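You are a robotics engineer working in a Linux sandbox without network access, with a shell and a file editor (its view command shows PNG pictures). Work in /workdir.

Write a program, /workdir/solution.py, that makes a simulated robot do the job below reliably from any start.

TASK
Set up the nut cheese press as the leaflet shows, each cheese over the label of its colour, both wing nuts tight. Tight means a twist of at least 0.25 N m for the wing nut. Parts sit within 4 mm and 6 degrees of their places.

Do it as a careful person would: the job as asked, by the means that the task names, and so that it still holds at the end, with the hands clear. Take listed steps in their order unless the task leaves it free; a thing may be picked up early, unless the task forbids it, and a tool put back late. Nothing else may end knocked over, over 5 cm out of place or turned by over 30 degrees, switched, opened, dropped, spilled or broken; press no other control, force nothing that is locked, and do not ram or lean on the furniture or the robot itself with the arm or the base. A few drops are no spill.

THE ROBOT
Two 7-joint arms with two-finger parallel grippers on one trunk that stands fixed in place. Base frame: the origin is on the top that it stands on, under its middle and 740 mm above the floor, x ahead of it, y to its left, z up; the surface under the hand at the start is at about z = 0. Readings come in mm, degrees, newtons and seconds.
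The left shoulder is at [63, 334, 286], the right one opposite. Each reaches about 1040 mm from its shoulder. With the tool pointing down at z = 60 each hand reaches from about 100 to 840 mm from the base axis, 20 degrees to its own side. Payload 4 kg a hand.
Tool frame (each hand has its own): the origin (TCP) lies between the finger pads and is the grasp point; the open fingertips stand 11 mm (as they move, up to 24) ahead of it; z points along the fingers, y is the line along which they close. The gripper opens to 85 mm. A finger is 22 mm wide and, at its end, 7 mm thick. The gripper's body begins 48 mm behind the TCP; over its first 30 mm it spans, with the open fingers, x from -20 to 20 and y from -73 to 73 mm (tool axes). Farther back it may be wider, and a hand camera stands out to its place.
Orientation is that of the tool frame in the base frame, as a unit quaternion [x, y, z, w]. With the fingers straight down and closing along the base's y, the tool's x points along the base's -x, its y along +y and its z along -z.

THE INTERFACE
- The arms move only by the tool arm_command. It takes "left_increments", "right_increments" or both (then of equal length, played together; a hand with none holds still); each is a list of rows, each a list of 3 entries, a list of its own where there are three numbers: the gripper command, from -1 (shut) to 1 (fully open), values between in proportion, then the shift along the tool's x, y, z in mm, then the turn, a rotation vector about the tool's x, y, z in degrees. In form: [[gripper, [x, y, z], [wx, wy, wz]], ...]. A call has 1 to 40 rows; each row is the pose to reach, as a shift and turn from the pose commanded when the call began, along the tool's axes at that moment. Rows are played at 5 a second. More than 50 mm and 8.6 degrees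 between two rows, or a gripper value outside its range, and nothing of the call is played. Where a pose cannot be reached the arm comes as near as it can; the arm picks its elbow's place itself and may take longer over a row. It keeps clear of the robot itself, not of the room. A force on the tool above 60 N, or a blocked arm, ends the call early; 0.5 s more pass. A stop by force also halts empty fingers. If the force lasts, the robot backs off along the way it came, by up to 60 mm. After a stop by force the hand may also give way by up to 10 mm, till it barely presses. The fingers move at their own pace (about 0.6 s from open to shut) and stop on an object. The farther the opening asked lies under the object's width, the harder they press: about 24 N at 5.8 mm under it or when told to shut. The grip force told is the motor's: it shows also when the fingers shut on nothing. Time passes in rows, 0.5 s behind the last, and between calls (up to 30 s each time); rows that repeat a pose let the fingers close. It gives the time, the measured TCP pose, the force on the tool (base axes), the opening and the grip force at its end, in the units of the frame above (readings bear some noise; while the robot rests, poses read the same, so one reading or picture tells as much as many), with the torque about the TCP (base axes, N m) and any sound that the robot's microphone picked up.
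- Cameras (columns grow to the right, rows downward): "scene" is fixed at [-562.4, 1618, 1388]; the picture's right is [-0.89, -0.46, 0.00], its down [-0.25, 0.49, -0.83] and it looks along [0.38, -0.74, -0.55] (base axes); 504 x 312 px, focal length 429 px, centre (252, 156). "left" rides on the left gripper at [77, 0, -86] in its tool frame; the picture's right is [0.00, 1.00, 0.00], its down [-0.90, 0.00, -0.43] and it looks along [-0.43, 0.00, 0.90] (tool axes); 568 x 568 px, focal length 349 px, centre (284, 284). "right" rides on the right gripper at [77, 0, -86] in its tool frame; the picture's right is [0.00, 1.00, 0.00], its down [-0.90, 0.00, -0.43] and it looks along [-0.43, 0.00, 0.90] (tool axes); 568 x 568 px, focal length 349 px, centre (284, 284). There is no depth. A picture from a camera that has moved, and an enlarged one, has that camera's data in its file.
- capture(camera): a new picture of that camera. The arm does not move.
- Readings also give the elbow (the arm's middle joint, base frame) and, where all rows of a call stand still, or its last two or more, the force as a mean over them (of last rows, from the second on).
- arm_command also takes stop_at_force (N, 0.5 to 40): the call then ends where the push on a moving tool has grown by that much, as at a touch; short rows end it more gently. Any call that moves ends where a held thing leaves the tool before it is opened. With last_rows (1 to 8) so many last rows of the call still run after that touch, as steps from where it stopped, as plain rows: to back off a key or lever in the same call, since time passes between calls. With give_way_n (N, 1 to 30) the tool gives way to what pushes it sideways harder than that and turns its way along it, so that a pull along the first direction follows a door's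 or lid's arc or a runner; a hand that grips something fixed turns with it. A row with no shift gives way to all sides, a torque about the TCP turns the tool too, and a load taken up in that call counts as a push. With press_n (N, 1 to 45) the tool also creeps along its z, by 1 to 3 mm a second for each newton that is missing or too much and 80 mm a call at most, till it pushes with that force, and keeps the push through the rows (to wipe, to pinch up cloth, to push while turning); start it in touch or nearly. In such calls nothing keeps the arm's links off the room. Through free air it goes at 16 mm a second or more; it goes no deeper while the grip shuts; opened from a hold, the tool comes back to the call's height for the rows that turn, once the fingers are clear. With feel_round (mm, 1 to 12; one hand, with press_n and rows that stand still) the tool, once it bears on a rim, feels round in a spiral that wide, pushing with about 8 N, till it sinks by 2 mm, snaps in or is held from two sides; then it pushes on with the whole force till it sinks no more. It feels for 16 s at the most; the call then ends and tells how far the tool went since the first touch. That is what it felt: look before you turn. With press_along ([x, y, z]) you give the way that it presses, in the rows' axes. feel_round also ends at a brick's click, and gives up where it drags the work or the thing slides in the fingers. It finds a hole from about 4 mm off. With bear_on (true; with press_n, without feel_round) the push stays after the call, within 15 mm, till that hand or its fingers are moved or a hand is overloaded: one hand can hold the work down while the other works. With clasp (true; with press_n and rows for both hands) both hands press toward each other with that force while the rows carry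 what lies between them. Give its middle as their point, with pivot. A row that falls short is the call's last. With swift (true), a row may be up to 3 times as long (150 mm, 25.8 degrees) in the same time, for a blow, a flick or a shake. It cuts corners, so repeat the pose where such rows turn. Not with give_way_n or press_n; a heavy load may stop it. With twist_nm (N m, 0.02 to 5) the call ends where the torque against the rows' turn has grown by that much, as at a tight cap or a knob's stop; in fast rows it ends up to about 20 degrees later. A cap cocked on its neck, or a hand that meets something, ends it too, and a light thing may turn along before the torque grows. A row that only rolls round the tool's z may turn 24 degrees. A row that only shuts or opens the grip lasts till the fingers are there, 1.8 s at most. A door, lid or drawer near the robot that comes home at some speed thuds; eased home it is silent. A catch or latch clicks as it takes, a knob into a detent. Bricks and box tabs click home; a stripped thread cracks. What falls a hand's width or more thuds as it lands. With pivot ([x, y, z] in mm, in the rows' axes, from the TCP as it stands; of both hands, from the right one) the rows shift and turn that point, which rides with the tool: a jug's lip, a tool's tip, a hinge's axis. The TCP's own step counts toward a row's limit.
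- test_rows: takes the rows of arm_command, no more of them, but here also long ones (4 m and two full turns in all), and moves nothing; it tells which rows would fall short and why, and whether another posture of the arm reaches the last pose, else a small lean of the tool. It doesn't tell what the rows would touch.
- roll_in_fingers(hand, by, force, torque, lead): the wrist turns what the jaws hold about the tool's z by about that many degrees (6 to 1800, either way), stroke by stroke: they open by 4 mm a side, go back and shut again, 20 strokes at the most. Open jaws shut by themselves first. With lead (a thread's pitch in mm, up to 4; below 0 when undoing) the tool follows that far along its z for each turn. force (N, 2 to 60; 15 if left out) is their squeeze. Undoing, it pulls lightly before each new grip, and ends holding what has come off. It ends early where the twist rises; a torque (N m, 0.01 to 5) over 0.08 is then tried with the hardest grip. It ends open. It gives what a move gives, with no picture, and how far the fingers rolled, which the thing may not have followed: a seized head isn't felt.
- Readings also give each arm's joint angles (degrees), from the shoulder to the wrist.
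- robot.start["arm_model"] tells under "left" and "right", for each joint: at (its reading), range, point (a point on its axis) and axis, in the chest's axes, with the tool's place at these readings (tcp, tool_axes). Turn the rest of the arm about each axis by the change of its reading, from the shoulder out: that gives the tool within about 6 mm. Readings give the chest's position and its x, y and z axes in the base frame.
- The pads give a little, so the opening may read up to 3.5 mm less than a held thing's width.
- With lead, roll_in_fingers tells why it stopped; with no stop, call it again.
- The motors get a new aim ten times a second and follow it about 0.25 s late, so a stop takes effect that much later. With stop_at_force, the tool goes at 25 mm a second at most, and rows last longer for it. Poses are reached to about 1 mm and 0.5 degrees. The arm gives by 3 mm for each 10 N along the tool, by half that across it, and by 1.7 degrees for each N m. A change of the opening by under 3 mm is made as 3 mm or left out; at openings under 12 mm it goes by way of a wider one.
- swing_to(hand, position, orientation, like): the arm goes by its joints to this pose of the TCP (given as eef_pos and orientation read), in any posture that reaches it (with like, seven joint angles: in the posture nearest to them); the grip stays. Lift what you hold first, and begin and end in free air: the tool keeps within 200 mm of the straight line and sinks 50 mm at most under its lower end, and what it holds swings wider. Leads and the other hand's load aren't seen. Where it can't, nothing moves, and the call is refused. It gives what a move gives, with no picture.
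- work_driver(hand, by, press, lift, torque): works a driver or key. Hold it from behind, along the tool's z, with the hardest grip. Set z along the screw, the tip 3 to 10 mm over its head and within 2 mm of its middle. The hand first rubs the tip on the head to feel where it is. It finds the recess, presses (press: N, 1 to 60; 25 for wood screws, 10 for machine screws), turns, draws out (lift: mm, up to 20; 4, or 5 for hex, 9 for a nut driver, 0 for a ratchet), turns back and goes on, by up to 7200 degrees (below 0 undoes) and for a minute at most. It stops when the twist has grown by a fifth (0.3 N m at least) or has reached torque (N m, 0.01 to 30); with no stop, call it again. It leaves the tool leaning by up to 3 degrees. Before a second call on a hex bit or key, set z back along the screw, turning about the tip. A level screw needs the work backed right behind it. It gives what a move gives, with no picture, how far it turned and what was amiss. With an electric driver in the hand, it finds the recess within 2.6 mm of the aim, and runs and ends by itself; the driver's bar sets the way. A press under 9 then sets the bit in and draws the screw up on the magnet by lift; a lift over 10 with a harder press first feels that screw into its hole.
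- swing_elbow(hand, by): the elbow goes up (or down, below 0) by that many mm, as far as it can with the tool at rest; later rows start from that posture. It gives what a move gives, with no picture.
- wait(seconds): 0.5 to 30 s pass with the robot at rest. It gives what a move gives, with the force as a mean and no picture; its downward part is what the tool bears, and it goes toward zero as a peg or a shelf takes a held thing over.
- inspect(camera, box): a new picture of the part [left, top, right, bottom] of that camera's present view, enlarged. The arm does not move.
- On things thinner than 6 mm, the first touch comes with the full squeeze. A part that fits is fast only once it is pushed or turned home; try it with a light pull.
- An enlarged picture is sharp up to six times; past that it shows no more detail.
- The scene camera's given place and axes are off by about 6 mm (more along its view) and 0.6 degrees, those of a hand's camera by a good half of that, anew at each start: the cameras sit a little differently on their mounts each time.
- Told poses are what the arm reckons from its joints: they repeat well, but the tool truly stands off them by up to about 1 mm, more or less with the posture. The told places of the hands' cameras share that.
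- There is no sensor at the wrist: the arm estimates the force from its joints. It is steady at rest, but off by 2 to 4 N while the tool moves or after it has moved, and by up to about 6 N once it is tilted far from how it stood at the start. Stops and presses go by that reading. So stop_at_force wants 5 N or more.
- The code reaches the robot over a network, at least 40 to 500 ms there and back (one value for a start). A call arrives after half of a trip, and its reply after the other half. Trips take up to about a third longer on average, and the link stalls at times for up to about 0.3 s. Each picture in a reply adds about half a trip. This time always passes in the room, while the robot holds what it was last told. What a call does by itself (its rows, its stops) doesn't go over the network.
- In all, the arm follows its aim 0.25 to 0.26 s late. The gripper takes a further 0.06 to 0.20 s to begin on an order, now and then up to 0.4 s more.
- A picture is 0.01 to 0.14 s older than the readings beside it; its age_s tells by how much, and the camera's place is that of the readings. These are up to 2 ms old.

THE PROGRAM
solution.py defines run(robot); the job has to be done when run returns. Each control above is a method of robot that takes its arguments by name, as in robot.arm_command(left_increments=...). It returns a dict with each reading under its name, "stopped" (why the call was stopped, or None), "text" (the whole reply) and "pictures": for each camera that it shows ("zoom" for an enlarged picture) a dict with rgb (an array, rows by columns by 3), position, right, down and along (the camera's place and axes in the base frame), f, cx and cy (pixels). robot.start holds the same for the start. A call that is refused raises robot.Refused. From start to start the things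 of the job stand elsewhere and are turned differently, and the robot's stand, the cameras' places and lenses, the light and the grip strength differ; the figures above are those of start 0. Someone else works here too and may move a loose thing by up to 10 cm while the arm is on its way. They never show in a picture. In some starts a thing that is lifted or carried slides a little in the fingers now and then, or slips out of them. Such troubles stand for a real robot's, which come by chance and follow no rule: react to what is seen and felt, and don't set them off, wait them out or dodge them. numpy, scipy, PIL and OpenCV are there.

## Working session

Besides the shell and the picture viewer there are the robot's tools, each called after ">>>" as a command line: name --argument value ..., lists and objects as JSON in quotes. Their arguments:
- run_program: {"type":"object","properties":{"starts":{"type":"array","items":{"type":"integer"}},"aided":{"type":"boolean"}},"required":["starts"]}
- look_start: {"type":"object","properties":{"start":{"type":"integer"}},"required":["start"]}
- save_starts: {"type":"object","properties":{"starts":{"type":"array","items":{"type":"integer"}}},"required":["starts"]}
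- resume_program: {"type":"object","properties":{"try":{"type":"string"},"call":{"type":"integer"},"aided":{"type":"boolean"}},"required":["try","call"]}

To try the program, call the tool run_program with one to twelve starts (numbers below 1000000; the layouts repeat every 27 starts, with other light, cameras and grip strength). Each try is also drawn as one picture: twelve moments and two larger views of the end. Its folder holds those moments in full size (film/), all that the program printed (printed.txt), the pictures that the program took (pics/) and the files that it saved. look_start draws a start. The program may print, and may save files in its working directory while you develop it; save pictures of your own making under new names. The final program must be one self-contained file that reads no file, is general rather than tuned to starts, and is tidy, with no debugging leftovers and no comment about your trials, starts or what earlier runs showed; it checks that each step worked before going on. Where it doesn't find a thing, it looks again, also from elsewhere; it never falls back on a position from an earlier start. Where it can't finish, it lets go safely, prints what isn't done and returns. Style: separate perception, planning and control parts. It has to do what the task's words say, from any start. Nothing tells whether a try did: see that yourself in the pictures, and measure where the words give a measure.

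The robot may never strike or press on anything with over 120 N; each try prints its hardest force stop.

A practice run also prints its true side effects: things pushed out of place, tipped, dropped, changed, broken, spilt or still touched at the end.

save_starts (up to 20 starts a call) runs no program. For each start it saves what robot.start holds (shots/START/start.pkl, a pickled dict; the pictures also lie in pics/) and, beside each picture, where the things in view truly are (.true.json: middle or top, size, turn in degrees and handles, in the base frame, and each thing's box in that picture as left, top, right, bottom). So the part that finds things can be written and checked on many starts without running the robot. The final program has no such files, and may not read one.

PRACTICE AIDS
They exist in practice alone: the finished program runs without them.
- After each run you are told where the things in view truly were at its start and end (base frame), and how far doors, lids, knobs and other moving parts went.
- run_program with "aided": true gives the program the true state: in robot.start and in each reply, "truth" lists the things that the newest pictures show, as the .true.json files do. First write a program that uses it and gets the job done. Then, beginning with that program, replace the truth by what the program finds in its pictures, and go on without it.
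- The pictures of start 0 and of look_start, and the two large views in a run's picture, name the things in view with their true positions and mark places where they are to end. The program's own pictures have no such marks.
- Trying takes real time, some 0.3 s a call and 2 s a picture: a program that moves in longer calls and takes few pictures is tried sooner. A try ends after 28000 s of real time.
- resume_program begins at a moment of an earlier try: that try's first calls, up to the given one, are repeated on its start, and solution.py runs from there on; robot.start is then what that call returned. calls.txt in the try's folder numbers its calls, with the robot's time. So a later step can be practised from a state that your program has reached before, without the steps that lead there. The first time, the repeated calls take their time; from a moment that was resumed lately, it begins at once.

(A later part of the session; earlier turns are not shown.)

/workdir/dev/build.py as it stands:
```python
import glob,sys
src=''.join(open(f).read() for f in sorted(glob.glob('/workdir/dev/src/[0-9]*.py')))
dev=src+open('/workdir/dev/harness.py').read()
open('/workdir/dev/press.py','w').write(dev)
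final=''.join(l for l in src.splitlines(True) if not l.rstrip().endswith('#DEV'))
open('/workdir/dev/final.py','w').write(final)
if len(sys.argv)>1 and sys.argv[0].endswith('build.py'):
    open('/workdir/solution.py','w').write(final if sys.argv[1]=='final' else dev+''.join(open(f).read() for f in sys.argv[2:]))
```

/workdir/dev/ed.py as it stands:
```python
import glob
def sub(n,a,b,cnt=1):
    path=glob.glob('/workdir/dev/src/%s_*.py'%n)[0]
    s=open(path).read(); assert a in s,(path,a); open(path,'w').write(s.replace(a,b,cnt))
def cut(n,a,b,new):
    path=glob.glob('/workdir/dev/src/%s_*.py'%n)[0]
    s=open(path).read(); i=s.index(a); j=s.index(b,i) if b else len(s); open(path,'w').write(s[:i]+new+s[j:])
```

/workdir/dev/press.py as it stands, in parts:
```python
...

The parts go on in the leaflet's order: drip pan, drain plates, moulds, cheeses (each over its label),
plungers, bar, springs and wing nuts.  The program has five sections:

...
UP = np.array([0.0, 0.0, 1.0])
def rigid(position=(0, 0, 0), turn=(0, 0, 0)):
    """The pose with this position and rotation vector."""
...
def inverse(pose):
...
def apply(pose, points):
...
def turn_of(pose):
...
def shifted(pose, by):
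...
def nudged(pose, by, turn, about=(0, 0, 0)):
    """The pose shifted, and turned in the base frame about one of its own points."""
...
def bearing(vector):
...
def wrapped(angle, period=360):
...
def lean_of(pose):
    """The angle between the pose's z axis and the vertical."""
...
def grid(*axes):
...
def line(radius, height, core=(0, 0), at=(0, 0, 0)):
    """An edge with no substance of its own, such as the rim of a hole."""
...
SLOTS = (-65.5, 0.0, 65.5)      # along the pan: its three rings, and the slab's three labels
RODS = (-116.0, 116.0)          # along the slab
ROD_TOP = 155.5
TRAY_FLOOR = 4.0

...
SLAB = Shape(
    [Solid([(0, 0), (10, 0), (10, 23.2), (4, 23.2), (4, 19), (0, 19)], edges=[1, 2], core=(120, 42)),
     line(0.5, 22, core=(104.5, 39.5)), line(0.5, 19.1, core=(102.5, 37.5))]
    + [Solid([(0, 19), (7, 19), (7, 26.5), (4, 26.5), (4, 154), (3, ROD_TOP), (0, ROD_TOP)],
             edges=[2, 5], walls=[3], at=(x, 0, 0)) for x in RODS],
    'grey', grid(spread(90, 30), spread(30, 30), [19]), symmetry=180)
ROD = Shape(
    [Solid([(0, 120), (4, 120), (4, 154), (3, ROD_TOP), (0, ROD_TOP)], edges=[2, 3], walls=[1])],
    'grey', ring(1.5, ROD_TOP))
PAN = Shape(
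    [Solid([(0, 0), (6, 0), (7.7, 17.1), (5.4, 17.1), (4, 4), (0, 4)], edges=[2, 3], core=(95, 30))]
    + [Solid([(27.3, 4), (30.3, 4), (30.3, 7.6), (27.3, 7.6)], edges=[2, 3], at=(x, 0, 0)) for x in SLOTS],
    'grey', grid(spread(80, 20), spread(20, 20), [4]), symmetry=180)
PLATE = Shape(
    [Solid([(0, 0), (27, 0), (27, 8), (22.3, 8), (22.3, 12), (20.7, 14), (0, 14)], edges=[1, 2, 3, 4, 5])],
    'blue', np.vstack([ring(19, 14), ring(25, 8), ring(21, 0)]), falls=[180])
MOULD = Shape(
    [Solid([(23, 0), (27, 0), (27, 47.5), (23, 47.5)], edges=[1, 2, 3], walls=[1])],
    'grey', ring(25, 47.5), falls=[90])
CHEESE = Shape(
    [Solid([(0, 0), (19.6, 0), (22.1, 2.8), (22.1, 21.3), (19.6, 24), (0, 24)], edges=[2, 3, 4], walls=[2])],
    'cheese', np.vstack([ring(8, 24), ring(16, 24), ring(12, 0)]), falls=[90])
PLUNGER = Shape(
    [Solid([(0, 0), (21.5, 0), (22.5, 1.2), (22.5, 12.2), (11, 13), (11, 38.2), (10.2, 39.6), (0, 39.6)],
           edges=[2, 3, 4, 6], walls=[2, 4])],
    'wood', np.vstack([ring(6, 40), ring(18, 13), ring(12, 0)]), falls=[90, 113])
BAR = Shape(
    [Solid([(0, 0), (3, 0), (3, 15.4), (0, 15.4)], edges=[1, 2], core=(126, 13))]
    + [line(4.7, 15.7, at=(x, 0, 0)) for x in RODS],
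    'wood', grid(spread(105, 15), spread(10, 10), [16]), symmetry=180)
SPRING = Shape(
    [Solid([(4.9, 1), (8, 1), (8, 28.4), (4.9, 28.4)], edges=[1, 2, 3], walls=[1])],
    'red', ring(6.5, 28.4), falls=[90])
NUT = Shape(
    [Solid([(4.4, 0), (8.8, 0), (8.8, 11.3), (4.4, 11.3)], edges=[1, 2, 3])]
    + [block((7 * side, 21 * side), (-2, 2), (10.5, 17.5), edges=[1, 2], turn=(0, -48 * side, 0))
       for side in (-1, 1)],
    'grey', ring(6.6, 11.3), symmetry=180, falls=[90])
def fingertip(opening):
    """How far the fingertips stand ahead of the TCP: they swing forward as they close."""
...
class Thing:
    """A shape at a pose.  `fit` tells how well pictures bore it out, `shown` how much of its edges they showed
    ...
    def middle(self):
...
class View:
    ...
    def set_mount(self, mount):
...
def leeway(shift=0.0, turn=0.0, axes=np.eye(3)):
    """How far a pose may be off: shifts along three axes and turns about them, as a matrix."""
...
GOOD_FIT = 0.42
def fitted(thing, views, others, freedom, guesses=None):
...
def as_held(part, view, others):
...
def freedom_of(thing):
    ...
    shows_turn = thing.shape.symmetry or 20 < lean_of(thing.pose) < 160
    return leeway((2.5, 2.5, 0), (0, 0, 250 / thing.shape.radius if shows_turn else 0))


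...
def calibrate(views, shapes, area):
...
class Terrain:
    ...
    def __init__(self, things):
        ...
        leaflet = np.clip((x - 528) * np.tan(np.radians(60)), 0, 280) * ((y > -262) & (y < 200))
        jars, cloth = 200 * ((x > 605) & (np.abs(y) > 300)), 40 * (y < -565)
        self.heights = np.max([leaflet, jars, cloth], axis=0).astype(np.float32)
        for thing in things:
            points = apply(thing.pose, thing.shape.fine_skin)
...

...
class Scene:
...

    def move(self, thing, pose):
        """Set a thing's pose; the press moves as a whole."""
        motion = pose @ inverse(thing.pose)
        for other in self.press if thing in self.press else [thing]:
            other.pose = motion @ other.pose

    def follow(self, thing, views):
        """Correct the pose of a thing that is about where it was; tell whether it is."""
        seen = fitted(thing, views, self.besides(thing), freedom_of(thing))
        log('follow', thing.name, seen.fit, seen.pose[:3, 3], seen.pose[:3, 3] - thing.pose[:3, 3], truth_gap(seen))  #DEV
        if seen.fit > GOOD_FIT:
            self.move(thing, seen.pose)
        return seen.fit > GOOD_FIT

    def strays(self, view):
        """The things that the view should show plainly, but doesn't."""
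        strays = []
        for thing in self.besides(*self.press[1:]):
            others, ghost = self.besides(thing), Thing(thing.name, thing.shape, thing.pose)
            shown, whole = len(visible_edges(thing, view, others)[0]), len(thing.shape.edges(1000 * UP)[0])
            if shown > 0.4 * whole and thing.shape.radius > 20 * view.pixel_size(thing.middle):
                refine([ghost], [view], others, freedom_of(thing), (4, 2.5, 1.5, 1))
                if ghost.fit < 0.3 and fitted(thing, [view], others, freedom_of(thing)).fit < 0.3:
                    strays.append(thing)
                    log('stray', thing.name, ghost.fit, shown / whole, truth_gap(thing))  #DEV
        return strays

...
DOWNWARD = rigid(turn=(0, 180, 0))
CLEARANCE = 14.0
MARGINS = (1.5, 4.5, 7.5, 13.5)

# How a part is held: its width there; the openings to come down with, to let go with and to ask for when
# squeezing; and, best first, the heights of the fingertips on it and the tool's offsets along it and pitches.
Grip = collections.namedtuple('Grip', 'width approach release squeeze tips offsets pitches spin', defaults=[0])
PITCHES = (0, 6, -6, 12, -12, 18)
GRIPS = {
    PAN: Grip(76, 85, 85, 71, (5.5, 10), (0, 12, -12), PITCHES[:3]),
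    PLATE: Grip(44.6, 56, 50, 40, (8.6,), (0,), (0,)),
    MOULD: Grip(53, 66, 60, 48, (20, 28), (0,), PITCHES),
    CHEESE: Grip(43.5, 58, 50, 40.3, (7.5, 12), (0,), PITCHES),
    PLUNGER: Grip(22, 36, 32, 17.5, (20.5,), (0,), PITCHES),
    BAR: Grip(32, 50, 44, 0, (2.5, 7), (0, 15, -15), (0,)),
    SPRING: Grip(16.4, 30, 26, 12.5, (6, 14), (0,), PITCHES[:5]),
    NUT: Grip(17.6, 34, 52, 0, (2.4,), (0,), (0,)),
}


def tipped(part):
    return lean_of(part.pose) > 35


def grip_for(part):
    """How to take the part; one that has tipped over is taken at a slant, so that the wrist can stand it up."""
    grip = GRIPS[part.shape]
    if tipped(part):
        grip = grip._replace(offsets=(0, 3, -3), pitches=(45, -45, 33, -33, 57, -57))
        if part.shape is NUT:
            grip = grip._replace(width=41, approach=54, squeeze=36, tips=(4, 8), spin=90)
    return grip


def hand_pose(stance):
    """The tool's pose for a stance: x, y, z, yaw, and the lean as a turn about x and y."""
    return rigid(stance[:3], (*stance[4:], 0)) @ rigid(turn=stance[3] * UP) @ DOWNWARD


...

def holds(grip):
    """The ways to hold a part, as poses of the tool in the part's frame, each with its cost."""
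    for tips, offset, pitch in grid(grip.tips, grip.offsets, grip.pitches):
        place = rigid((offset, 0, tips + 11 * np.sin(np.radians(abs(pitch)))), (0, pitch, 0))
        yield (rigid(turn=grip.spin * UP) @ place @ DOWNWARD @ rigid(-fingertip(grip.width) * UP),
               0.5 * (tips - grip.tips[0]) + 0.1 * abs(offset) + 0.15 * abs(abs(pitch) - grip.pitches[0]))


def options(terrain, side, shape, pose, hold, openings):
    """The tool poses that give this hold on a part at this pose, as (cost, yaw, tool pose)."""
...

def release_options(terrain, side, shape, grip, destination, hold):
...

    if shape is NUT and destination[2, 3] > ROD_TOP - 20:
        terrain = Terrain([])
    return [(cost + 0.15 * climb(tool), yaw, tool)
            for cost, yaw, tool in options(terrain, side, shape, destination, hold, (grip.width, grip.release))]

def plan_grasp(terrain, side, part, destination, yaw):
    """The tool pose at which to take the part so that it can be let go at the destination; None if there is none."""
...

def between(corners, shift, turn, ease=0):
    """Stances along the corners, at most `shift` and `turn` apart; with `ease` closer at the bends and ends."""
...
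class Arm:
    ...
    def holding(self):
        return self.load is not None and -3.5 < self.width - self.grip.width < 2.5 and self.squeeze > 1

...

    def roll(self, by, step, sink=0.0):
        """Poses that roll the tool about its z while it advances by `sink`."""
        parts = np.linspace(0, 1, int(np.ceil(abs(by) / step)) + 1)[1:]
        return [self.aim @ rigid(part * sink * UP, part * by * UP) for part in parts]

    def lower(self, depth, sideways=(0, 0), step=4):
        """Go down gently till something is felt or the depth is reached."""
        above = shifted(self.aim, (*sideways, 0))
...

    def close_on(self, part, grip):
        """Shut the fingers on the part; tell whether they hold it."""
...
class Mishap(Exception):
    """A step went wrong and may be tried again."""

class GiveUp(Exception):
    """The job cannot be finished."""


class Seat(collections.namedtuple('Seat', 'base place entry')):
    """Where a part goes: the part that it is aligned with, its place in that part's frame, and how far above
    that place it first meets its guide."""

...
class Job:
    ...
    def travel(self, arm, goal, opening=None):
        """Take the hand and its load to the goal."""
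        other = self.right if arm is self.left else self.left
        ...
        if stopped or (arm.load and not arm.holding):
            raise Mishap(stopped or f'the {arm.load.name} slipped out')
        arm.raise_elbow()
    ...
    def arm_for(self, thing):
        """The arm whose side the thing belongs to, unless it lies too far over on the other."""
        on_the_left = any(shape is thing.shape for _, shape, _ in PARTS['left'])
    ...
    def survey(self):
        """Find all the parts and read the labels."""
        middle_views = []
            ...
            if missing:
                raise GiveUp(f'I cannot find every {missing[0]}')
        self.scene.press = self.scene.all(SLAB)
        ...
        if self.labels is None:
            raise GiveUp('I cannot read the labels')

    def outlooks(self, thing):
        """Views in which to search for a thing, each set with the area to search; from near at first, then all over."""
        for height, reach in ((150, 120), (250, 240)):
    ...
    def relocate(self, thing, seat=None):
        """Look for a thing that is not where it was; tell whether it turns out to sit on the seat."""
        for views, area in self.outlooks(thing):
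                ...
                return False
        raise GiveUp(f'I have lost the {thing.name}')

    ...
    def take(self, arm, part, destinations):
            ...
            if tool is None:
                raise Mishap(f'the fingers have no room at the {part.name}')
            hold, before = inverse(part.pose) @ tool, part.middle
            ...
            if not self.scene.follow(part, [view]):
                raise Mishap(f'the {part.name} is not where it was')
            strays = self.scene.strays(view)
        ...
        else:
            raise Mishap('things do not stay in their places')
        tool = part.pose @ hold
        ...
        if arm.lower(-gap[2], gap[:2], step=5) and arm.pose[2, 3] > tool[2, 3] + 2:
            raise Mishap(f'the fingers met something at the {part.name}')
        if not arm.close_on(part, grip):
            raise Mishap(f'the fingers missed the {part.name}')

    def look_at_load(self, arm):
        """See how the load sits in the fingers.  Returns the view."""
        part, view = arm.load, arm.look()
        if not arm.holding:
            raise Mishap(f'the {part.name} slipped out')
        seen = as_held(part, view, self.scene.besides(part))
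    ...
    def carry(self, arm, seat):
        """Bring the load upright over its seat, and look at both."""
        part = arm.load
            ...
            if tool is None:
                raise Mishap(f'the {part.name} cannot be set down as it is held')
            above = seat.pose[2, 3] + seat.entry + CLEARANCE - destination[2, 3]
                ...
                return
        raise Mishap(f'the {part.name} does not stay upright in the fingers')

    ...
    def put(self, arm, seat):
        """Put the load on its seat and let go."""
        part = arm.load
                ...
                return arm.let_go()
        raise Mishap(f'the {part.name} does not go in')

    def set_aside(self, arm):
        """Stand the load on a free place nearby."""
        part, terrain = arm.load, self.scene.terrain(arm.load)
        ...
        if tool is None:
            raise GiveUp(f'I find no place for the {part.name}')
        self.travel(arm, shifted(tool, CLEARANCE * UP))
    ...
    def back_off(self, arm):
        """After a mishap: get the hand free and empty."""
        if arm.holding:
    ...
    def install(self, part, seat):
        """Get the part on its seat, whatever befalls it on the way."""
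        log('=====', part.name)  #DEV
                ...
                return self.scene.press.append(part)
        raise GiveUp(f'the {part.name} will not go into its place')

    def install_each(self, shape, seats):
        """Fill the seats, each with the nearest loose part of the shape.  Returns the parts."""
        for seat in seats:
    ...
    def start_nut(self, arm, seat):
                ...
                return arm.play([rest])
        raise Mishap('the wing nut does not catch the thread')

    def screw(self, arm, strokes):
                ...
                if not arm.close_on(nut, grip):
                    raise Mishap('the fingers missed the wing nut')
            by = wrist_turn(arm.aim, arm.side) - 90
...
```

View /tmp/m.png

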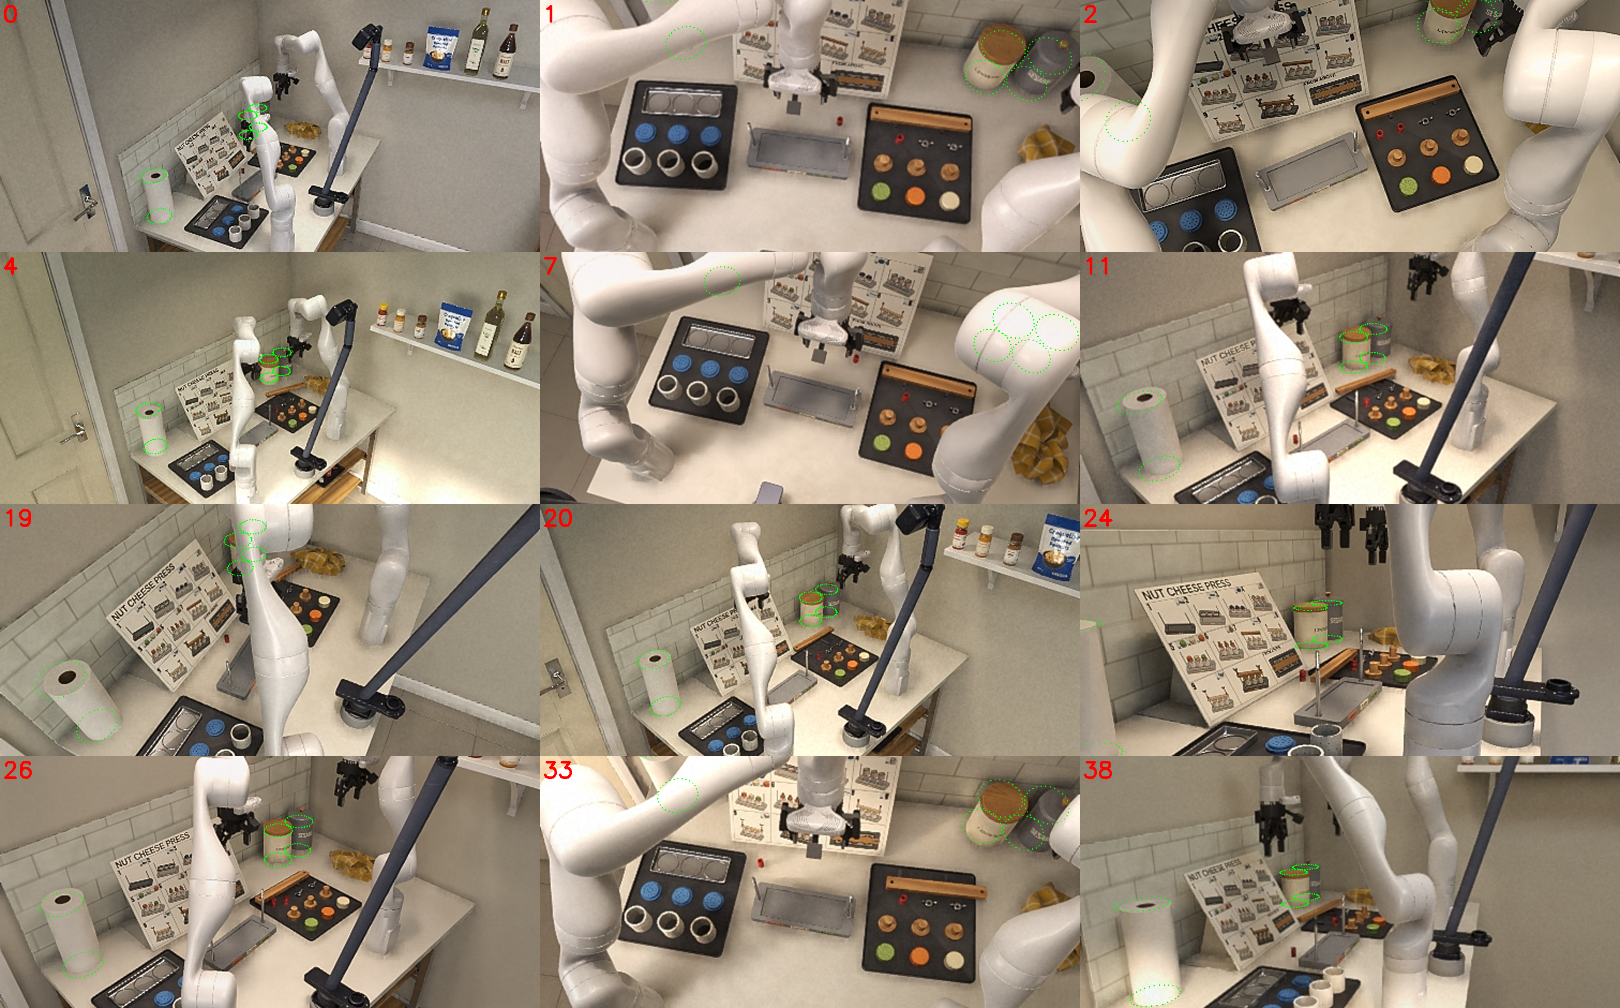

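```bash
cd /workdir && python - <<'E'
import sys; sys.path.insert(0,'/workdir/dev')
from ed import *
# ---- search
sub(4,'''        jars, cloth = 200 * ((x > 605) & (np.abs(y) > 300)), 40 * (y < -565)
        self.heights = np.max([leaflet, jars, cloth], axis=0).astype(np.float32)
''','''        jars = 150 * (np.hypot(x - 665, np.maximum(y + 490, 0)) < 63)
        kitchen_roll, cloth, wall = 240 * (np.hypot(x - 660, y - 370) < 70), 40 * (y < -565), 300 * (x > 720)
        self.heights = np.max([leaflet, jars, kitchen_roll, cloth, wall], axis=0).astype(np.float32)
''')
sub(4,"    return leeway((2.5, 2.5, 0), (0, 0, 250 / thing.shape.radius if shows_turn else 0))",
      "    turn = 25 if thing.shape is NUT else 250 / thing.shape.radius\n    return leeway((2.5, 2.5, 0), (0, 0, turn if shows_turn else 0))")
cut(4,'''    def move(self, thing''','''    def strays(self''','''    def move(self, thing, pose):
        """Set a thing's pose; the press moves as a whole, but does not turn with a nut."""
        motion = rigid((pose - thing.pose)[:3, 3]) if thing.shape is NUT else pose @ inverse(thing.pose)
        for other in self.press * (thing in self.press):
            other.pose = motion @ other.pose
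        thing.pose = pose

    def follow(self, thing, views, trust=0):
        """Correct the pose of a thing that is about where it was, unless it seems off by less than `trust`;
        tell whether it is there."""
        seen = fitted(thing, views, self.besides(thing), freedom_of(thing))
        log('follow', thing.name, seen.fit, seen.pose[:3, 3], seen.pose[:3, 3] - thing.pose[:3, 3], truth_gap(seen), bearing(seen.pose[:3, 0]))  #DEV
        if seen.fit > GOOD_FIT and np.linalg.norm(seen.middle - thing.middle) >= trust:
            self.move(thing, seen.pose)
        return seen.fit > GOOD_FIT

    def rod_offset(self, place, view):
        """How far the view shows the end of the rod at this place along the slab to be off; None if it doesn't."""
        slab = self.press[0]
        rod = Thing('rod', ROD, slab.pose @ rigid((place, 0, 0)))
        seen = fitted(rod, [view], self.besides(slab), leeway((1.5, 1.5, 0)))
        log('rod', seen.fit, (seen.pose - rod.pose)[:3, 3], seen.pose[:3, 3])  #DEV
        return (seen.pose - rod.pose)[:3, 3] if seen.fit > 0.35 else None

''')
# ---- planning
sub(5,"CLEARANCE = 14.0","CLEARANCE = 17.0")
cut(5,"# How a part is held","def hand_pose",'''# How a part is held: its width there; the openings to come down with, to let go with and to ask for when
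# squeezing; and, best first, the heights of the fingertips on it and the tool's offsets along it, pitches and rolls.
Grip = collections.namedtuple('Grip', 'width approach release squeeze tips offsets pitches rolls spin',
                              defaults=[(0,), 0])
PITCHES = (0, 6, -6, 12, -12, 18)
GRIPS = {
    PAN: Grip(76, 85, 85, 71, (5.5, 10), (0, 12, -12), PITCHES[:3]),
    PLATE: Grip(44.6, 56, 50, 40, (8.6,), (0,), (0,)),
    MOULD: Grip(53, 66, 60, 48, (20, 28), (0,), PITCHES),
    CHEESE: Grip(43.5, 58, 50, 40.3, (7.5, 12), (0,), PITCHES),
    PLUNGER: Grip(22, 36, 32, 17.5, (15.5, 20.5), (0,), PITCHES),
    BAR: Grip(32, 50, 44, 0, (2.5, 7), (0, 15, -15), (0,)),
    SPRING: Grip(16.4, 30, 26, 12.5, (6, 14), (0,), PITCHES[:5]),
    NUT: Grip(17.6, 34, 52, 0, (2.2,), (0,), (0,)),
}


def tipped(part):
    return lean_of(part.pose) > 35


def makeshift_grip(part):
    """How to take a part that lies awkwardly.  One that has tipped over is taken at a slant, so that the wrist
    can stand it up."""
    grip = GRIPS[part.shape]
    if not tipped(part):
        return grip._replace(approach=min(85, grip.width + 9), release=min(85, grip.width + 9), rolls=(0, 12, -12),
                             tips=(*grip.tips, part.shape.height - 5), pitches=(0, 12, -12, 24, -24))
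    grip = grip._replace(offsets=(0, 3, -3), pitches=(45, -45, 33, -33, 57, -57))
    return grip._replace(width=41, approach=54, squeeze=36, tips=(4, 8), spin=90) if part.shape is NUT else grip


''')
cut(5,"def holds(grip)","def options",'''def holds(grip):
    """The ways to hold a part, as poses of the tool in the part's frame, each with its cost."""
    for tips, offset, pitch, roll in grid(grip.tips, grip.offsets, grip.pitches, grip.rolls):
        place = rigid((offset, 0, tips + 11 * np.sin(np.radians(abs(pitch)))), (roll, pitch, 0))
        yield (rigid(turn=grip.spin * UP) @ place @ DOWNWARD @ rigid(-fingertip(grip.width) * UP),
               0.5 * (tips - grip.tips[0]) + 0.1 * abs(offset) + 0.15 * abs(abs(pitch) - grip.pitches[0]) + abs(roll))


''')
sub(5,'''    if shape is NUT and destination[2, 3] > ROD_TOP - 20:
        terrain = Terrain([])
''','''    if shape is NUT and destination[2, 3] > BAR_SEAT:
        terrain = ROOM
''')
sub(2,"ROD_TOP = 155.5\n","ROD_TOP, BAR_SEAT = 155.5, 101.3\n")
cut(5,"def plan_grasp","def between",'''def plan_grasp(terrain, side, part, grip, destinations, yaw):
    """The tool pose at which to take the part so that it can be let go at one of the destinations, or None."""
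    best = np.inf, None
    for hold, effort in sorted(holds(grip), key=lambda option: option[1]):
        if effort >= best[0]:
            break
        grasps = options(terrain, side, part.shape, part.pose, hold, (grip.width, grip.approach))
        releases = (release_options(terrain, side, part.shape, grip, destination, hold) for destination in destinations)
        for release_cost, release_yaw, _ in grasps and next(filter(None, releases), []):
            for cost, grasp_yaw, tool in grasps:
                total = effort + cost + release_cost + 0.02 * (abs(grasp_yaw - yaw) + abs(release_yaw - grasp_yaw))
                if total < best[0]:
                    best = total, tool
    log('grasp', part.name, best[0], best[1] is not None and stance_of(best[1], side))  #DEV
    return best[1]


def plan_release(terrain, side, shape, grip, destination, hold, yaw):
    """The tool pose at which to let go of a part that is held in this way; None if there is none."""
    return min(release_options(terrain, side, shape, grip, destination, hold),
               key=lambda option: option[0] + 0.02 * abs(option[1] - yaw), default=[None])[-1]


def free_spots(terrain, part):
    """Some upright poses for the part on level places with room round them, the roomy and near ones first."""
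    places = sorted(grid(np.arange(210, 500, 12), np.arange(-500, 420, 12)),
                    key=lambda place: np.linalg.norm(place - part.middle[:2]))
    outline, spots = apply(rigid(turn=90 * UP), part.shape.skin) * (1, 1, 0), []
    for margin, place in itertools.product((30, 13.5), places):
        points = outline + (*place, 0)
        floor = terrain.heights[terrain.cells(points)].min()
        if (len(spots) < 8 and floor <= TRAY_FLOOR and terrain.rise(points, margin) < floor + 0.5
                and all(np.linalg.norm(place - spot[:2, 3]) > 35 for spot in spots)):
            spots.append(rigid((*place, floor), 90 * UP))
    return spots


''')
# ---- control
sub(6,"return self.load is not None and -3.5 < self.width - self.grip.width < 2.5 and self.squeeze > 1","return self.load is not None and -3.5 < self.width - self.grip.width < 4.5 and self.squeeze > 1")
cut(6,"    def roll(self","    def lower(self",'''    def roll(self, by, step, sink=0.0):
        """Poses that roll the tool clockwise about its load's axis, or else its own, while it goes down by `sink`."""
        pivot = inverse(self.hold)[:3, 3] if self.load else (0, 0, 0)
        parts = np.linspace(0, 1, int(np.ceil(abs(by) / step)) + 1)[1:]
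        return [nudged(self.aim, -part * sink * UP, -part * by * UP, pivot) for part in parts]

''')
sub(6,'''    def close_on(self''','''    def tug(self):
        """Pull lightly on the load; tell whether it is fast."""
        rest = self.aim
        fast = self.play([shifted(rest, lift * UP) for lift in range(1, 10)], stop_at_force=8) and self.holding
        if fast:
            self.play([rest])
        return bool(fast)

    def close_on(self''')
E
cat > dev/src/7_job.py <<'E'


# =========================================================================================== job

class Mishap(Exception):
    """A step went wrong and may be tried again."""


class GiveUp(Exception):
    """The job cannot be finished."""


class Seat(collections.namedtuple('Seat', 'base place entry')):
    """Where a part goes: the part that it is aligned with, its place in that part's frame, and how far above
    that place it first meets its guide."""

    @property
    def pose(self):
        return rigid(apply(self.base.pose, self.place), bearing(self.base.pose[:3, 0]) * UP)


# Stances from which each hand surveys its side of the counter, further ones for what those don't show,
# the areas that it searches, and what it is to find there.
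SURVEYS = {'left': [(450, -10, 280, 0, 0, 10), (270, -20, 200, 0, 0, -10), (410, 280, 265, 90, 0, 0),
                    (385, 290, 200, 170, 0, 0), (350, 280, 135, 250, 0, 0)],
           'right': [(420, -340, 265, 70, 0, 0), (420, -360, 265, 170, 0, 0), (380, -330, 195, 270, 0, 0),
                     (340, -320, 135, 200, 0, 0)]}
SECOND_LOOKS = {'left': [(440, 380, 220, 200, 0, 0), (450, 170, 220, 120, 0, 0), (420, -40, 250, 60, 0, 0),
                         (260, 40, 230, 20, 0, 0)],
                'right': [(450, -440, 200, 150, 0, 0), (450, -220, 200, 230, 0, 0), (430, 0, 250, 290, 0, 0),
                          (260, -90, 230, 330, 0, 0)]}
AREAS = {'left': [(170, -180), (560, 480)], 'right': [(170, -570), (600, 200)]}
PARTS = {'left': [('drip pan', PAN, 1), ('slab', SLAB, 1), ('drain plate', PLATE, 3), ('mould', MOULD, 3)],
         'right': [('bar', BAR, 1), ('plunger', PLUNGER, 3), ('cheese', CHEESE, 3), ('spring', SPRING, 2),
                   ('wing nut', NUT, 2)]}

# Before a part goes on a rod it is held to one side, so that the camera sees the rod's end.
ASIDE = {BAR: (0, 34, 0), SPRING: (-8, 12, -8), NUT: (-8, 14, -8)}
NUT_START, PITCH = 153.7, 1.25
TIGHT = 0.45


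class Job:
    def __init__(self, robot):
        self.left, self.right = Arm(robot, 'left'), Arm(robot, 'right')
        self.scene = Scene()
        self.labels, self.tight = None, []

    @property
    def slab(self):
        return self.scene.press[0]

    # ---- getting about

    def travel(self, arm, goal, opening=None):
        """Take the hand and its load to the goal."""
        other = self.right if arm is self.left else self.left
        if abs(other.pose[1, 3] - goal[1, 3]) < 280 and abs(other.pose[1, 3]) < 370:
            self.park(other)
        opening = arm.opening if opening is None else opening
        extra = apply(inverse(arm.hold), arm.load.shape.skin) if arm.load else hand_points(round(opening))
        route = plan_route(self.scene.terrain(arm.load), arm.side, arm.aim, goal,
                           np.vstack([hand_points(round(arm.width)), extra]), arm.load is not None)
        stopped = arm.play(route, [arm.opening] * min(2, len(route) - 1) + [opening] * max(1, len(route) - 2))
        if stopped or (arm.load and not arm.holding):
            raise Mishap(stopped or f'the {arm.load.name} slipped out')
        arm.raise_elbow()

    def look_from(self, arm, poses):
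        views = []
        for pose in poses:
            self.travel(arm, pose, 85)
            views.append(arm.look())
        return views

    def park(self, arm):
        yaw = np.clip(arm.yaw, 60, 300)
        self.travel(arm, hand_pose((420, 380 * np.sign(SHOULDERS[arm.side][1]), 230, yaw, 0, 0)))

    def arm_for(self, thing):
        """The arm whose side the thing belongs to, unless it lies too far over on the other."""
        on_the_left = any(shape is thing.shape for _, shape, _ in PARTS['left'])
        return self.left if thing.middle[1] > (-150 if on_the_left else 170) else self.right

    # ---- finding things

    def survey(self):
        """Find all the parts and read the labels."""
        middle_views = []
        for arm, shapes in ((self.left, (PLATE, MOULD)), (self.right, (CHEESE, PLUNGER))):
            arm.raise_elbow()
            area, views = AREAS[arm.side], self.look_from(arm, map(hand_pose, SURVEYS[arm.side]))
            arm.mount = calibrate(views[-4:], shapes, area)
            for view in views:
                view.set_mount(arm.mount)
            middle_views = middle_views or views[:2]
            self.scene.add_tray(views, (370, 300 * np.sign(SHOULDERS[arm.side][1])) + np.array([[-90], [90]]),
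                                with_rails=arm is self.right)
            for thorough in (False, True):
                missing = [name for name, shape, count in PARTS[arm.side] if not self.scene.discover(
                    name, shape, count, views + middle_views * (shape is SPRING), area, thorough)]
                if missing and not thorough:
                    views = views[-2:] + self.look_from(arm, map(hand_pose, SECOND_LOOKS[arm.side]))
            if missing:
                raise GiveUp(f'I cannot find every {missing[0]}')
        self.scene.press = self.scene.all(SLAB)
        self.labels = read_labels(self.slab, middle_views[1:], [])
        if self.labels is None:
            fronts = [hand_pose((*self.slab.middle[:2] - (75, aside), 190, 20, 0, -10)) for aside in (-50, 50)]
            self.labels = read_labels(self.slab, self.look_from(self.left, fronts), self.scene.besides(self.slab))
        log('labels', self.labels, [t.tint for t in self.scene.all(CHEESE)])  #DEV
        if self.labels is None:
            raise GiveUp('I cannot read the labels')

    def outlooks(self, thing):
        """Views in which to search for a thing, each set with the area to search; from near at first, then all over."""
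        for height, reach in ((150, 120), (250, 240)):
            arm = self.arm_for(thing)
            poses = viewpoints(self.scene.terrain(), arm.side, thing.middle, thing.middle[2] / 3 + height, arm.yaw)
            if poses:
                yield self.look_from(arm, poses), thing.middle[:2] + np.array([[-reach], [reach]])
        for arm in sorted((self.left, self.right), key=lambda arm: arm is not self.arm_for(thing)):
            for stance in SECOND_LOOKS[arm.side]:
                poses = viewpoints(self.scene.terrain(), arm.side, stance[:2], stance[2], arm.yaw)
                if poses:
                    yield self.look_from(arm, poses), stance[:2] + np.array([[-160], [160]])

    def relocate(self, thing, seat=None):
        """Look for a thing that is not where it was; tell whether it turns out to sit on the seat."""
        for views, area in self.outlooks(thing):
            if seat and self.scene.sits(thing, seat.pose, views):
                return True
            if self.scene.seek(thing, views, area):
                return False
        raise GiveUp(f'I have lost the {thing.name}')

    def sight_rods(self, arm):
        """Correct the place and the turn of the press from a near view of each rod's end."""
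        offsets = {}
        for place in sorted(RODS, key=lambda x: -apply(self.slab.pose, (x, 0, 0))[1]):
            end = apply(self.slab.pose, (place, 0, ROD_TOP))
            self.travel(arm, hand_pose((*end + (0, 0, 40), np.clip(arm.yaw, 90, 270), 0, 0)), 85)
            offsets[place] = self.scene.rod_offset(place, arm.look())
        first, second = (offsets[place] for place in RODS)
        if first is None or second is None:
            return self.relocate(self.slab)
        turn = np.degrees((second - first) @ self.slab.pose[:3, 1] / np.ptp(RODS))
        log('rods', (first + second) / 2, turn)  #DEV
        self.scene.move(self.slab, nudged(self.slab.pose, (first + second) / 2, turn * UP))

    def sight(self, seat, part, view):
        """Correct the place of the press from a picture of the seat, which a long part hides for the most part."""
        offset = self.scene.rod_offset(seat.place[0], view) if part.shape in (SPRING, NUT) else None
        if offset is not None:
            self.scene.move(self.slab, shifted(self.slab.pose, offset))
        elif not any(self.scene.follow(base, [view], trust=3 * (part.shape in (PAN, BAR)))
                     for base in (seat.base, self.slab)):
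            raise Mishap('the press is not where it was')

    # ---- taking and placing

    def take(self, arm, part, grip, destinations):
        """Grasp the part so that it can be let go at one of the destinations; tell whether there is room for that."""
        for _ in range(4):
            terrain = ROOM if part in self.scene.press else self.scene.terrain(part)
            tool = plan_grasp(terrain, arm.side, part, grip, destinations, arm.yaw)
            if tool is None:
                return False
            hold, before = inverse(part.pose) @ tool, part.middle
            self.travel(arm, shifted(tool, max(60, part.shape.radius) * UP), grip.approach)
            view = arm.look()
            if not self.scene.follow(part, [view]):
                raise Mishap(f'the {part.name} is not where it was')
            strays = self.scene.strays(view)
            for stray in strays:
                self.relocate(stray)
            if not strays and np.linalg.norm(part.middle - before) < 5:
                break
        else:
            raise Mishap('things do not stay in their places')
        tool = part.pose @ hold
        gap = (tool - arm.pose)[:3, 3]
        arm.play(arm.line(nudged(arm.aim, gap + 26 * UP, turn_of(tool @ inverse(arm.pose))[2] * UP)))
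        gap = (tool - arm.pose)[:3, 3]
        if arm.lower(-gap[2], gap[:2], step=5) and arm.pose[2, 3] > tool[2, 3] + 2:
            raise Mishap(f'the fingers met something at the {part.name}')
        if not arm.close_on(part, grip):
            raise Mishap(f'the fingers missed the {part.name}')
        return True

    def look_at_load(self, arm):
        """See how the load sits in the fingers.  Returns the view."""
        part, view = arm.load, arm.look()
        if not arm.holding:
            raise Mishap(f'the {part.name} slipped out')
        seen = as_held(part, view, self.scene.besides(part))
        log('held', part.name, seen.fit, arm.pose[:3, :3].T @ (seen.middle - part.middle), turn_of(inverse(part.pose) @ seen.pose), truth_gap(seen))  #DEV
        if seen.fit < 0.3:
            raise Mishap(f'I cannot make out the {part.name} in the fingers')
        if seen.fit > GOOD_FIT:
            part.pose, arm.hold = seen.pose, inverse(seen.pose) @ arm.pose
        return view

    def carry(self, arm, seat):
        """Bring the load upright over its seat, and look at both."""
        part = arm.load
        for _ in range(3):
            destination, yaw = self.release_pose(arm, part, seat), arm.yaw
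            if part.shape is NUT:
                yaw = bearing(destination[:3, 3] - SHOULDERS[arm.side]) + 270
            tool = plan_release(self.scene.terrain(part), arm.side, part.shape, arm.grip, destination, arm.hold, yaw)
            if tool is None:
                raise Mishap(f'the {part.name} cannot be set down as it is held')
            above = seat.pose[2, 3] + seat.entry + CLEARANCE - destination[2, 3]
            self.travel(arm, shifted(tool @ rigid(ASIDE.get(part.shape, (0, 0, 0))), above * UP))
            self.sight(seat, part, self.look_at_load(arm))
            if lean_of(part.pose) < (1.2 if part.shape is BAR else 2.5):
                return
        raise Mishap(f'the {part.name} does not stay upright in the fingers')

    @staticmethod
    def release_pose(arm, part, seat):
        """Where the part is let go: one that goes into a mould when the fingers are just over the rim, a nut
        turned so that the wrist is free to go on by half a turn."""
        if part.shape is NUT:
            return rigid(seat.pose[:3, 3], (bearing(seat.pose[:3, 3] - SHOULDERS[arm.side]) + 90) * UP)
        if seat.base.shape is MOULD:
            grip = GRIPS[part.shape]
            tips = apply(arm.hold, hand_points(round(grip.width)))[:, 2].min() if arm.load else grip.tips[0]
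            return shifted(seat.pose, max(0, seat.entry - tips + 1.5) * UP)
        return seat.pose

    def align(self, arm, seat):
        """Bring the load from over its seat to just above the guide."""
        part = arm.load
        turn = wrapped(bearing(seat.pose[:3, 0]) - bearing(part.pose[:3, 0]), 180) * (part.shape in (PAN, BAR))
        for above in (CLEARANCE, 5)[part.shape not in ASIDE:]:
            arm.play(arm.line(nudged(arm.aim, (seat.pose - part.pose)[:3, 3] + (seat.entry + above) * UP, turn * UP), 20))
            turn = 0
        log('entry', (seat.pose - part.pose)[:3, 3], wrapped(bearing(seat.pose[:3, 0]) - bearing(part.pose[:3, 0]), 180))  #DEV

    @staticmethod
    def sink(arm, goal, step):
        """Lower the load gently to a pose right under it.  Returns by how much it has stopped short."""
        gap = (goal - arm.load.pose)[:3, 3]
        arm.lower(-gap[2], gap[:2], step)
        log('seat', arm.load.name, (goal - arm.load.pose)[:3, 3], arm.force)  #DEV
        return (arm.load.pose - goal)[2, 3]

    def thread_bar(self, arm, seat, attempt):
        """Lower the bar a little way over the ends of the rods; tell whether both its holes have found them.

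        If it tips, only the lower end has: the next attempt is aimed a little to one side, turning about that end.
        """
        bar = arm.load
        short = self.sink(arm, shifted(seat.pose, (seat.entry - 8) * UP), 3)
        if short > 4 and attempt:
            arm.feel_in(8)
        self.look_at_load(arm)
        if lean_of(bar.pose) > 1.5:
            pivot = min(apply(bar.pose, grid(RODS, [0], [0])), key=lambda end: end[2])
            turn = 0.45 * (attempt + 1) * (-1) ** attempt
            self.scene.move(self.slab, nudged(self.slab.pose, 0, turn * UP, apply(inverse(self.slab.pose), pivot)))
        return lean_of(bar.pose) <= 1.5 and bar.pose[2, 3] < ROD_TOP - 3

    def put(self, arm, seat):
        """Put the load on its seat and let go."""
        part = arm.load

        def shortfall():
            return (part.pose - self.release_pose(arm, part, seat))[2, 3]

        for attempt in range(4):
            self.carry(arm, seat)
            self.align(arm, seat)
            if part.shape is BAR and not self.thread_bar(arm, seat, attempt):
                continue
            tolerance = min(4, seat.entry / 2.4)
            for retry in range(2):
                goal = self.release_pose(arm, part, seat)
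                self.sink(arm, shifted(goal, -2 * UP) if np.allclose(goal, seat.pose) else goal, 3 + 2 * (seat.entry > 20))
                if shortfall() > tolerance and not retry:
                    self.look_at_load(arm)
                if shortfall() <= tolerance or (part.pose - seat.pose)[2, 3] > seat.entry - 3:
                    break
            if shortfall() > tolerance and attempt and part.shape is not CHEESE:
                arm.feel_in(10)
            if shortfall() <= tolerance or (part.pose - seat.pose)[2, 3] < seat.entry - 12:
                return arm.let_go()
        raise Mishap(f'the {part.name} does not go in')

    def set_aside(self, arm):
        """Stand the load on a free place nearby."""
        part, terrain = arm.load, self.scene.terrain(arm.load)
        for lift, spot in itertools.product((0, 4, 10), free_spots(terrain, part)):
            tool = plan_release(terrain, arm.side, part.shape, arm.grip, shifted(spot, lift * UP), arm.hold, arm.yaw)
            if tool is not None:
                self.travel(arm, shifted(tool, CLEARANCE * UP))
                arm.lower(CLEARANCE + 3)
                return arm.let_go()
        raise Mishap(f'I find no place for the {part.name}')

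    def back_off(self, arm):
        """After a mishap: get the hand free and empty."""
        if arm.holding and arm.load not in self.scene.press:
            with contextlib.suppress(Mishap):
                return self.set_aside(arm)
            if arm.holding:
                arm.lower(arm.load.pose[2, 3])
        if arm.load:
            arm.let_go(30)
        else:
            arm.play(arm.line(shifted(arm.aim, 30 * UP), 15))

    def attempt(self, part, seat):
        """One go at getting the part on its seat; tell whether it sits there.  A part that cannot be taken as it
        has to be held is only stood on a free place."""
        arm = self.arm_for(part)
        if tipped(part) or not self.take(arm, part, GRIPS[part.shape], [self.release_pose(arm, part, seat)]):
            if not self.take(arm, part, makeshift_grip(part), free_spots(self.scene.terrain(part), part)):
                raise Mishap(f'the fingers have no room at the {part.name}')
            self.look_at_load(arm)
            self.set_aside(arm)
            return False
        if part.shape is NUT:
            return self.start_nut(arm, seat)
        self.put(arm, seat)
        return self.scene.sits(part, seat.pose, [arm.look()])

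    def install(self, part, seat):
        """Get the part on its seat, whatever befalls it on the way."""
        log('=====', part.name)  #DEV
        for attempt in range(8):
            try:
                if (attempt and self.relocate(part, part.shape is not NUT and seat)) or self.attempt(part, seat):
                    part.pose = part.pose if part.shape is NUT else seat.pose
                    return self.scene.press.append(part)
            except Mishap as mishap:
                self.recover(mishap)
        raise GiveUp(f'the {part.name} will not go into its place')

    def recover(self, mishap):
        print('Trying again:', mishap)
        log('MISHAP', mishap)  #DEV
        for arm in (self.left, self.right):
            if arm.load or arm.pose[2, 3] < 200:
                self.back_off(arm)
        if 'the press' in str(mishap):
            self.relocate(self.slab)

    def install_each(self, shape, seats):
        """Fill the seats, each with the nearest loose part of the shape.  Returns the parts."""
        for seat in seats:
            loose = [thing for thing in self.scene.all(shape) if thing not in self.scene.press]
            self.install(min(loose, key=lambda thing: np.linalg.norm(thing.middle - seat.pose[:3, 3])), seat)
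        return self.scene.press[-len(seats):]

    # ---- the wing nuts

    def start_nut(self, arm, seat):
        """Set the held nut on its rod, turn it till the thread has taken, and let go."""
        for attempt in range(4):
            self.carry(arm, seat)
            self.align(arm, seat)
            self.sink(arm, shifted(seat.pose, -2 * UP), 3)
            if attempt > 1:
                arm.feel_in(8)
            arm.play(arm.roll(180, 15), press_n=5, twist_nm=TIGHT)
            if arm.tug():
                arm.let_go()
                return True
        raise Mishap('the wing nut does not catch the thread')

    def screw(self, nut, strokes):
        """Turn a nut down by so many half turns at the most; note whether it has come tight."""
        arm, grip = self.right, GRIPS[NUT]
        if not self.take(arm, nut, grip, [nut.pose]):
            raise Mishap('the wing nut is out of reach')
        for stroke in range(strokes):
            if stroke or wrist_turn(arm.aim, arm.side) < 180:
                arm.load = None
                arm.play([arm.aim] + arm.roll(-180, 22.5), grip.release)
                arm.raise_elbow()
                if not arm.close_on(nut, grip):
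                    raise Mishap('the fingers missed the wing nut')
            step = 15 if nut.pose[2, 3] > NUT_START - 6 else 7.5
            log('nut', nut.pose[:3, 3], bearing(nut.pose[:3, 0]))  #DEV
            if arm.play(arm.roll(180, step, PITCH / 2), twist_nm=TIGHT):
                self.tight.append(nut)
                arm.play([arm.aim] * 4)  #DEV
                arm.play([arm.aim] * 4, grip.release)  #DEV
                arm.close_on(nut, grip)  #DEV
                arm.play(arm.roll(24, 1.5), twist_nm=0.35)  #DEV
                arm.play([arm.aim] * 4)  #DEV
                break
        arm.let_go()

    def tighten(self, nuts):
        """Turn the nuts down by turns, so that the bar stays level, till both are tight."""
        for strokes, nut in itertools.product((10, 8, 8, 8, 8), nuts):
            try:
                if nut not in self.tight:
                    self.screw(nut, strokes)
            except Mishap as mishap:
                self.recover(mishap)
        if len(self.tight) < len(nuts):
            raise GiveUp('a wing nut does not come tight')

    # ---- the leaflet's steps

    def assemble(self):
        self.survey()
        slab, cheeses = self.slab, matched(self.scene.all(CHEESE), self.labels)
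        pan, = self.install_each(PAN, [Seat(slab, (0, 0, 19), 4.2)])
        plates = self.install_each(PLATE, [Seat(pan, (x, 0, 4.3), 3.3) for x in SLOTS])
        moulds = self.install_each(MOULD, [Seat(plate, (0, 0, 8), 6) for plate in plates])
        for cheese, mould in zip(cheeses, moulds):
            self.install(cheese, Seat(mould, (0, 0, 6), 42))
        self.install_each(PLUNGER, [Seat(mould, (0, 0, 30), 18) for mould in moulds])
        self.sight_rods(self.right)
        self.install_each(BAR, [Seat(slab, (0, 0, BAR_SEAT), ROD_TOP - BAR_SEAT)])
        self.install_each(SPRING, [Seat(slab, (x, 0, 117), ROD_TOP - 117) for x in RODS])
        nuts = self.install_each(NUT, [Seat(slab, (x, 0, NUT_START), ROD_TOP - NUT_START) for x in RODS])
        self.tighten(nuts[::-1])

    def stand_clear(self):
        """Empty both hands and take them away from the work."""
        for arm in (self.left, self.right):
            with contextlib.suppress(Mishap, arm.robot.Refused):
                if arm.load:
                    self.back_off(arm)
                self.park(arm)

    def undone(self):
        loose = [thing.name for thing in self.scene.besides(*self.scene.press)] if self.labels is not None else ['all']
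        return f'parts not in place: {", ".join(loose) or "none"}; wing nuts not tight: {2 - len(self.tight)}'


def run(robot):
    job = Job(robot)
    try:
        job.assemble()
    except (GiveUp, Mishap, robot.Refused) as reason:
        print(f'Not done, as {reason} ({job.undone()})')
    else:
        print('The press is set up, with both wing nuts tight.')
    job.stand_clear()
E
python dev/build.py dev; cat /tmp/t11.py
```

```text
import sys,time; sys.path.insert(0,'/workdir/dev')
from tools import *
press.ECHO=True
s=int(sys.argv[1])
V=load(f'runs/008_start{s}/log.pkl')
st=pickle.load(open(f'shots/{s}/start.pkl','rb'))
ROUTES=[]
class Fake:
    Refused=Exception
    def __init__(s): s.start=st; s.P={k:toolpose(st,k) for k in ('left','right')}; s.w={'left':85,'right':85}; s.t=0
    def arm_command(s,**kw):
        side='left' if 'left_increments' in kw else 'right'; rows=kw[side+'_increments']; base=s.P[side]; prev=base; pts=[base[:3,3]]
        for g,p,r in rows:
            P=base@rigid(p,r); d=inverse(prev)@P; assert np.linalg.norm(d[:3,3])<=50 and (np.linalg.norm(turn_of(d))<=8.6 or np.linalg.norm(turn_of(d)[:2])<1e-4),(d,); prev=P; pts.append(P[:3,3])
        if getattr(J,side).load and len(rows)>8 and len(kw)==1: ROUTES.append((getattr(J,side).load.name,np.array(pts)))
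        s.P[side]=P; s.t+=.5+.2*len(rows); s.w[side]=max((g+1)*42.5,s.held)
        r={'time_s':round(s.t,1),'stopped':'tug' if kw.get('stop_at_force')==8 else None,'text':''}
        for k,P in s.P.items():
            w=P[:3,3]-309.5*P[:3,2]
            r.update({k+'_eef_pos':P[:3,3],k+'_orientation':Rot.from_matrix(P[:3,:3]).as_quat(),k+'_grip_width':s.w[k],k+'_gripper_force':10,k+'_force':[0,0,0],k+'_ft_torque':[0,0,0],k+'_elbow':(w+SHOULDERS[k])/2+[0,0,300],k+'_joint angles':[0]*7})
        return r
    held=0
    def swing_elbow(s,**kw): return s.arm_command(**{kw['hand']+'_increments':[[1,[0,0,0],[0,0,0]]]})
R=Fake(); J=Job(R)
q={'left':iter('mid label l0 l1 l2'.split()),'right':iter('r0 r1 r2 r3'.split())}
Arm.look=lambda a: V.get(next(q[a.side],None))
t0=time.time(); J.survey(); print('survey',time.time()-t0)
J.survey=lambda:None
Scene.follow=Scene.sits=lambda *a:True
Scene.strays=lambda *a:[]
def ff(t,*a): t.fit=1; return t
press.fitted=press.as_held=ff
oi=Job.install
def inst(self,part,seat):
    R.held=GRIPS[part.shape].width; t=time.time(); r=oi(self,part,seat); print('cpu %.1f'%(time.time()-t)); return r
Job.install=inst
T0=J.scene.terrain()
try: J.assemble()
finally:
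    im=cv2.cvtColor(np.clip(T0.heights*3+20,0,255).astype(np.uint8),cv2.COLOR_GRAY2RGB)[80:420,130:850]; im=cv2.resize(im,None,fx=2,fy=2); side=np.zeros((330,im.shape[1],3),np.uint8)
    for k,(n,p) in enumerate(ROUTES):
        c=tuple(int(x) for x in np.random.RandomState(k).randint(60,255,3)); u=(((p[:,1]+780)/1.5-130)*2).astype(int); v=((p[:,0]/1.5-80)*2).astype(int); w=(329-p[:,2]*1.33).astype(int)
        for img,y in ((im,v),(side,w)):
            cv2.polylines(img,[np.column_stack([u,y]).astype(np.int32)],False,c,1)
            for a,b in zip(u,y): cv2.circle(img,(int(a),int(b)),2,c,-1)
    cv2.imwrite('/tmp/m.png',np.vstack([im,side]))
```

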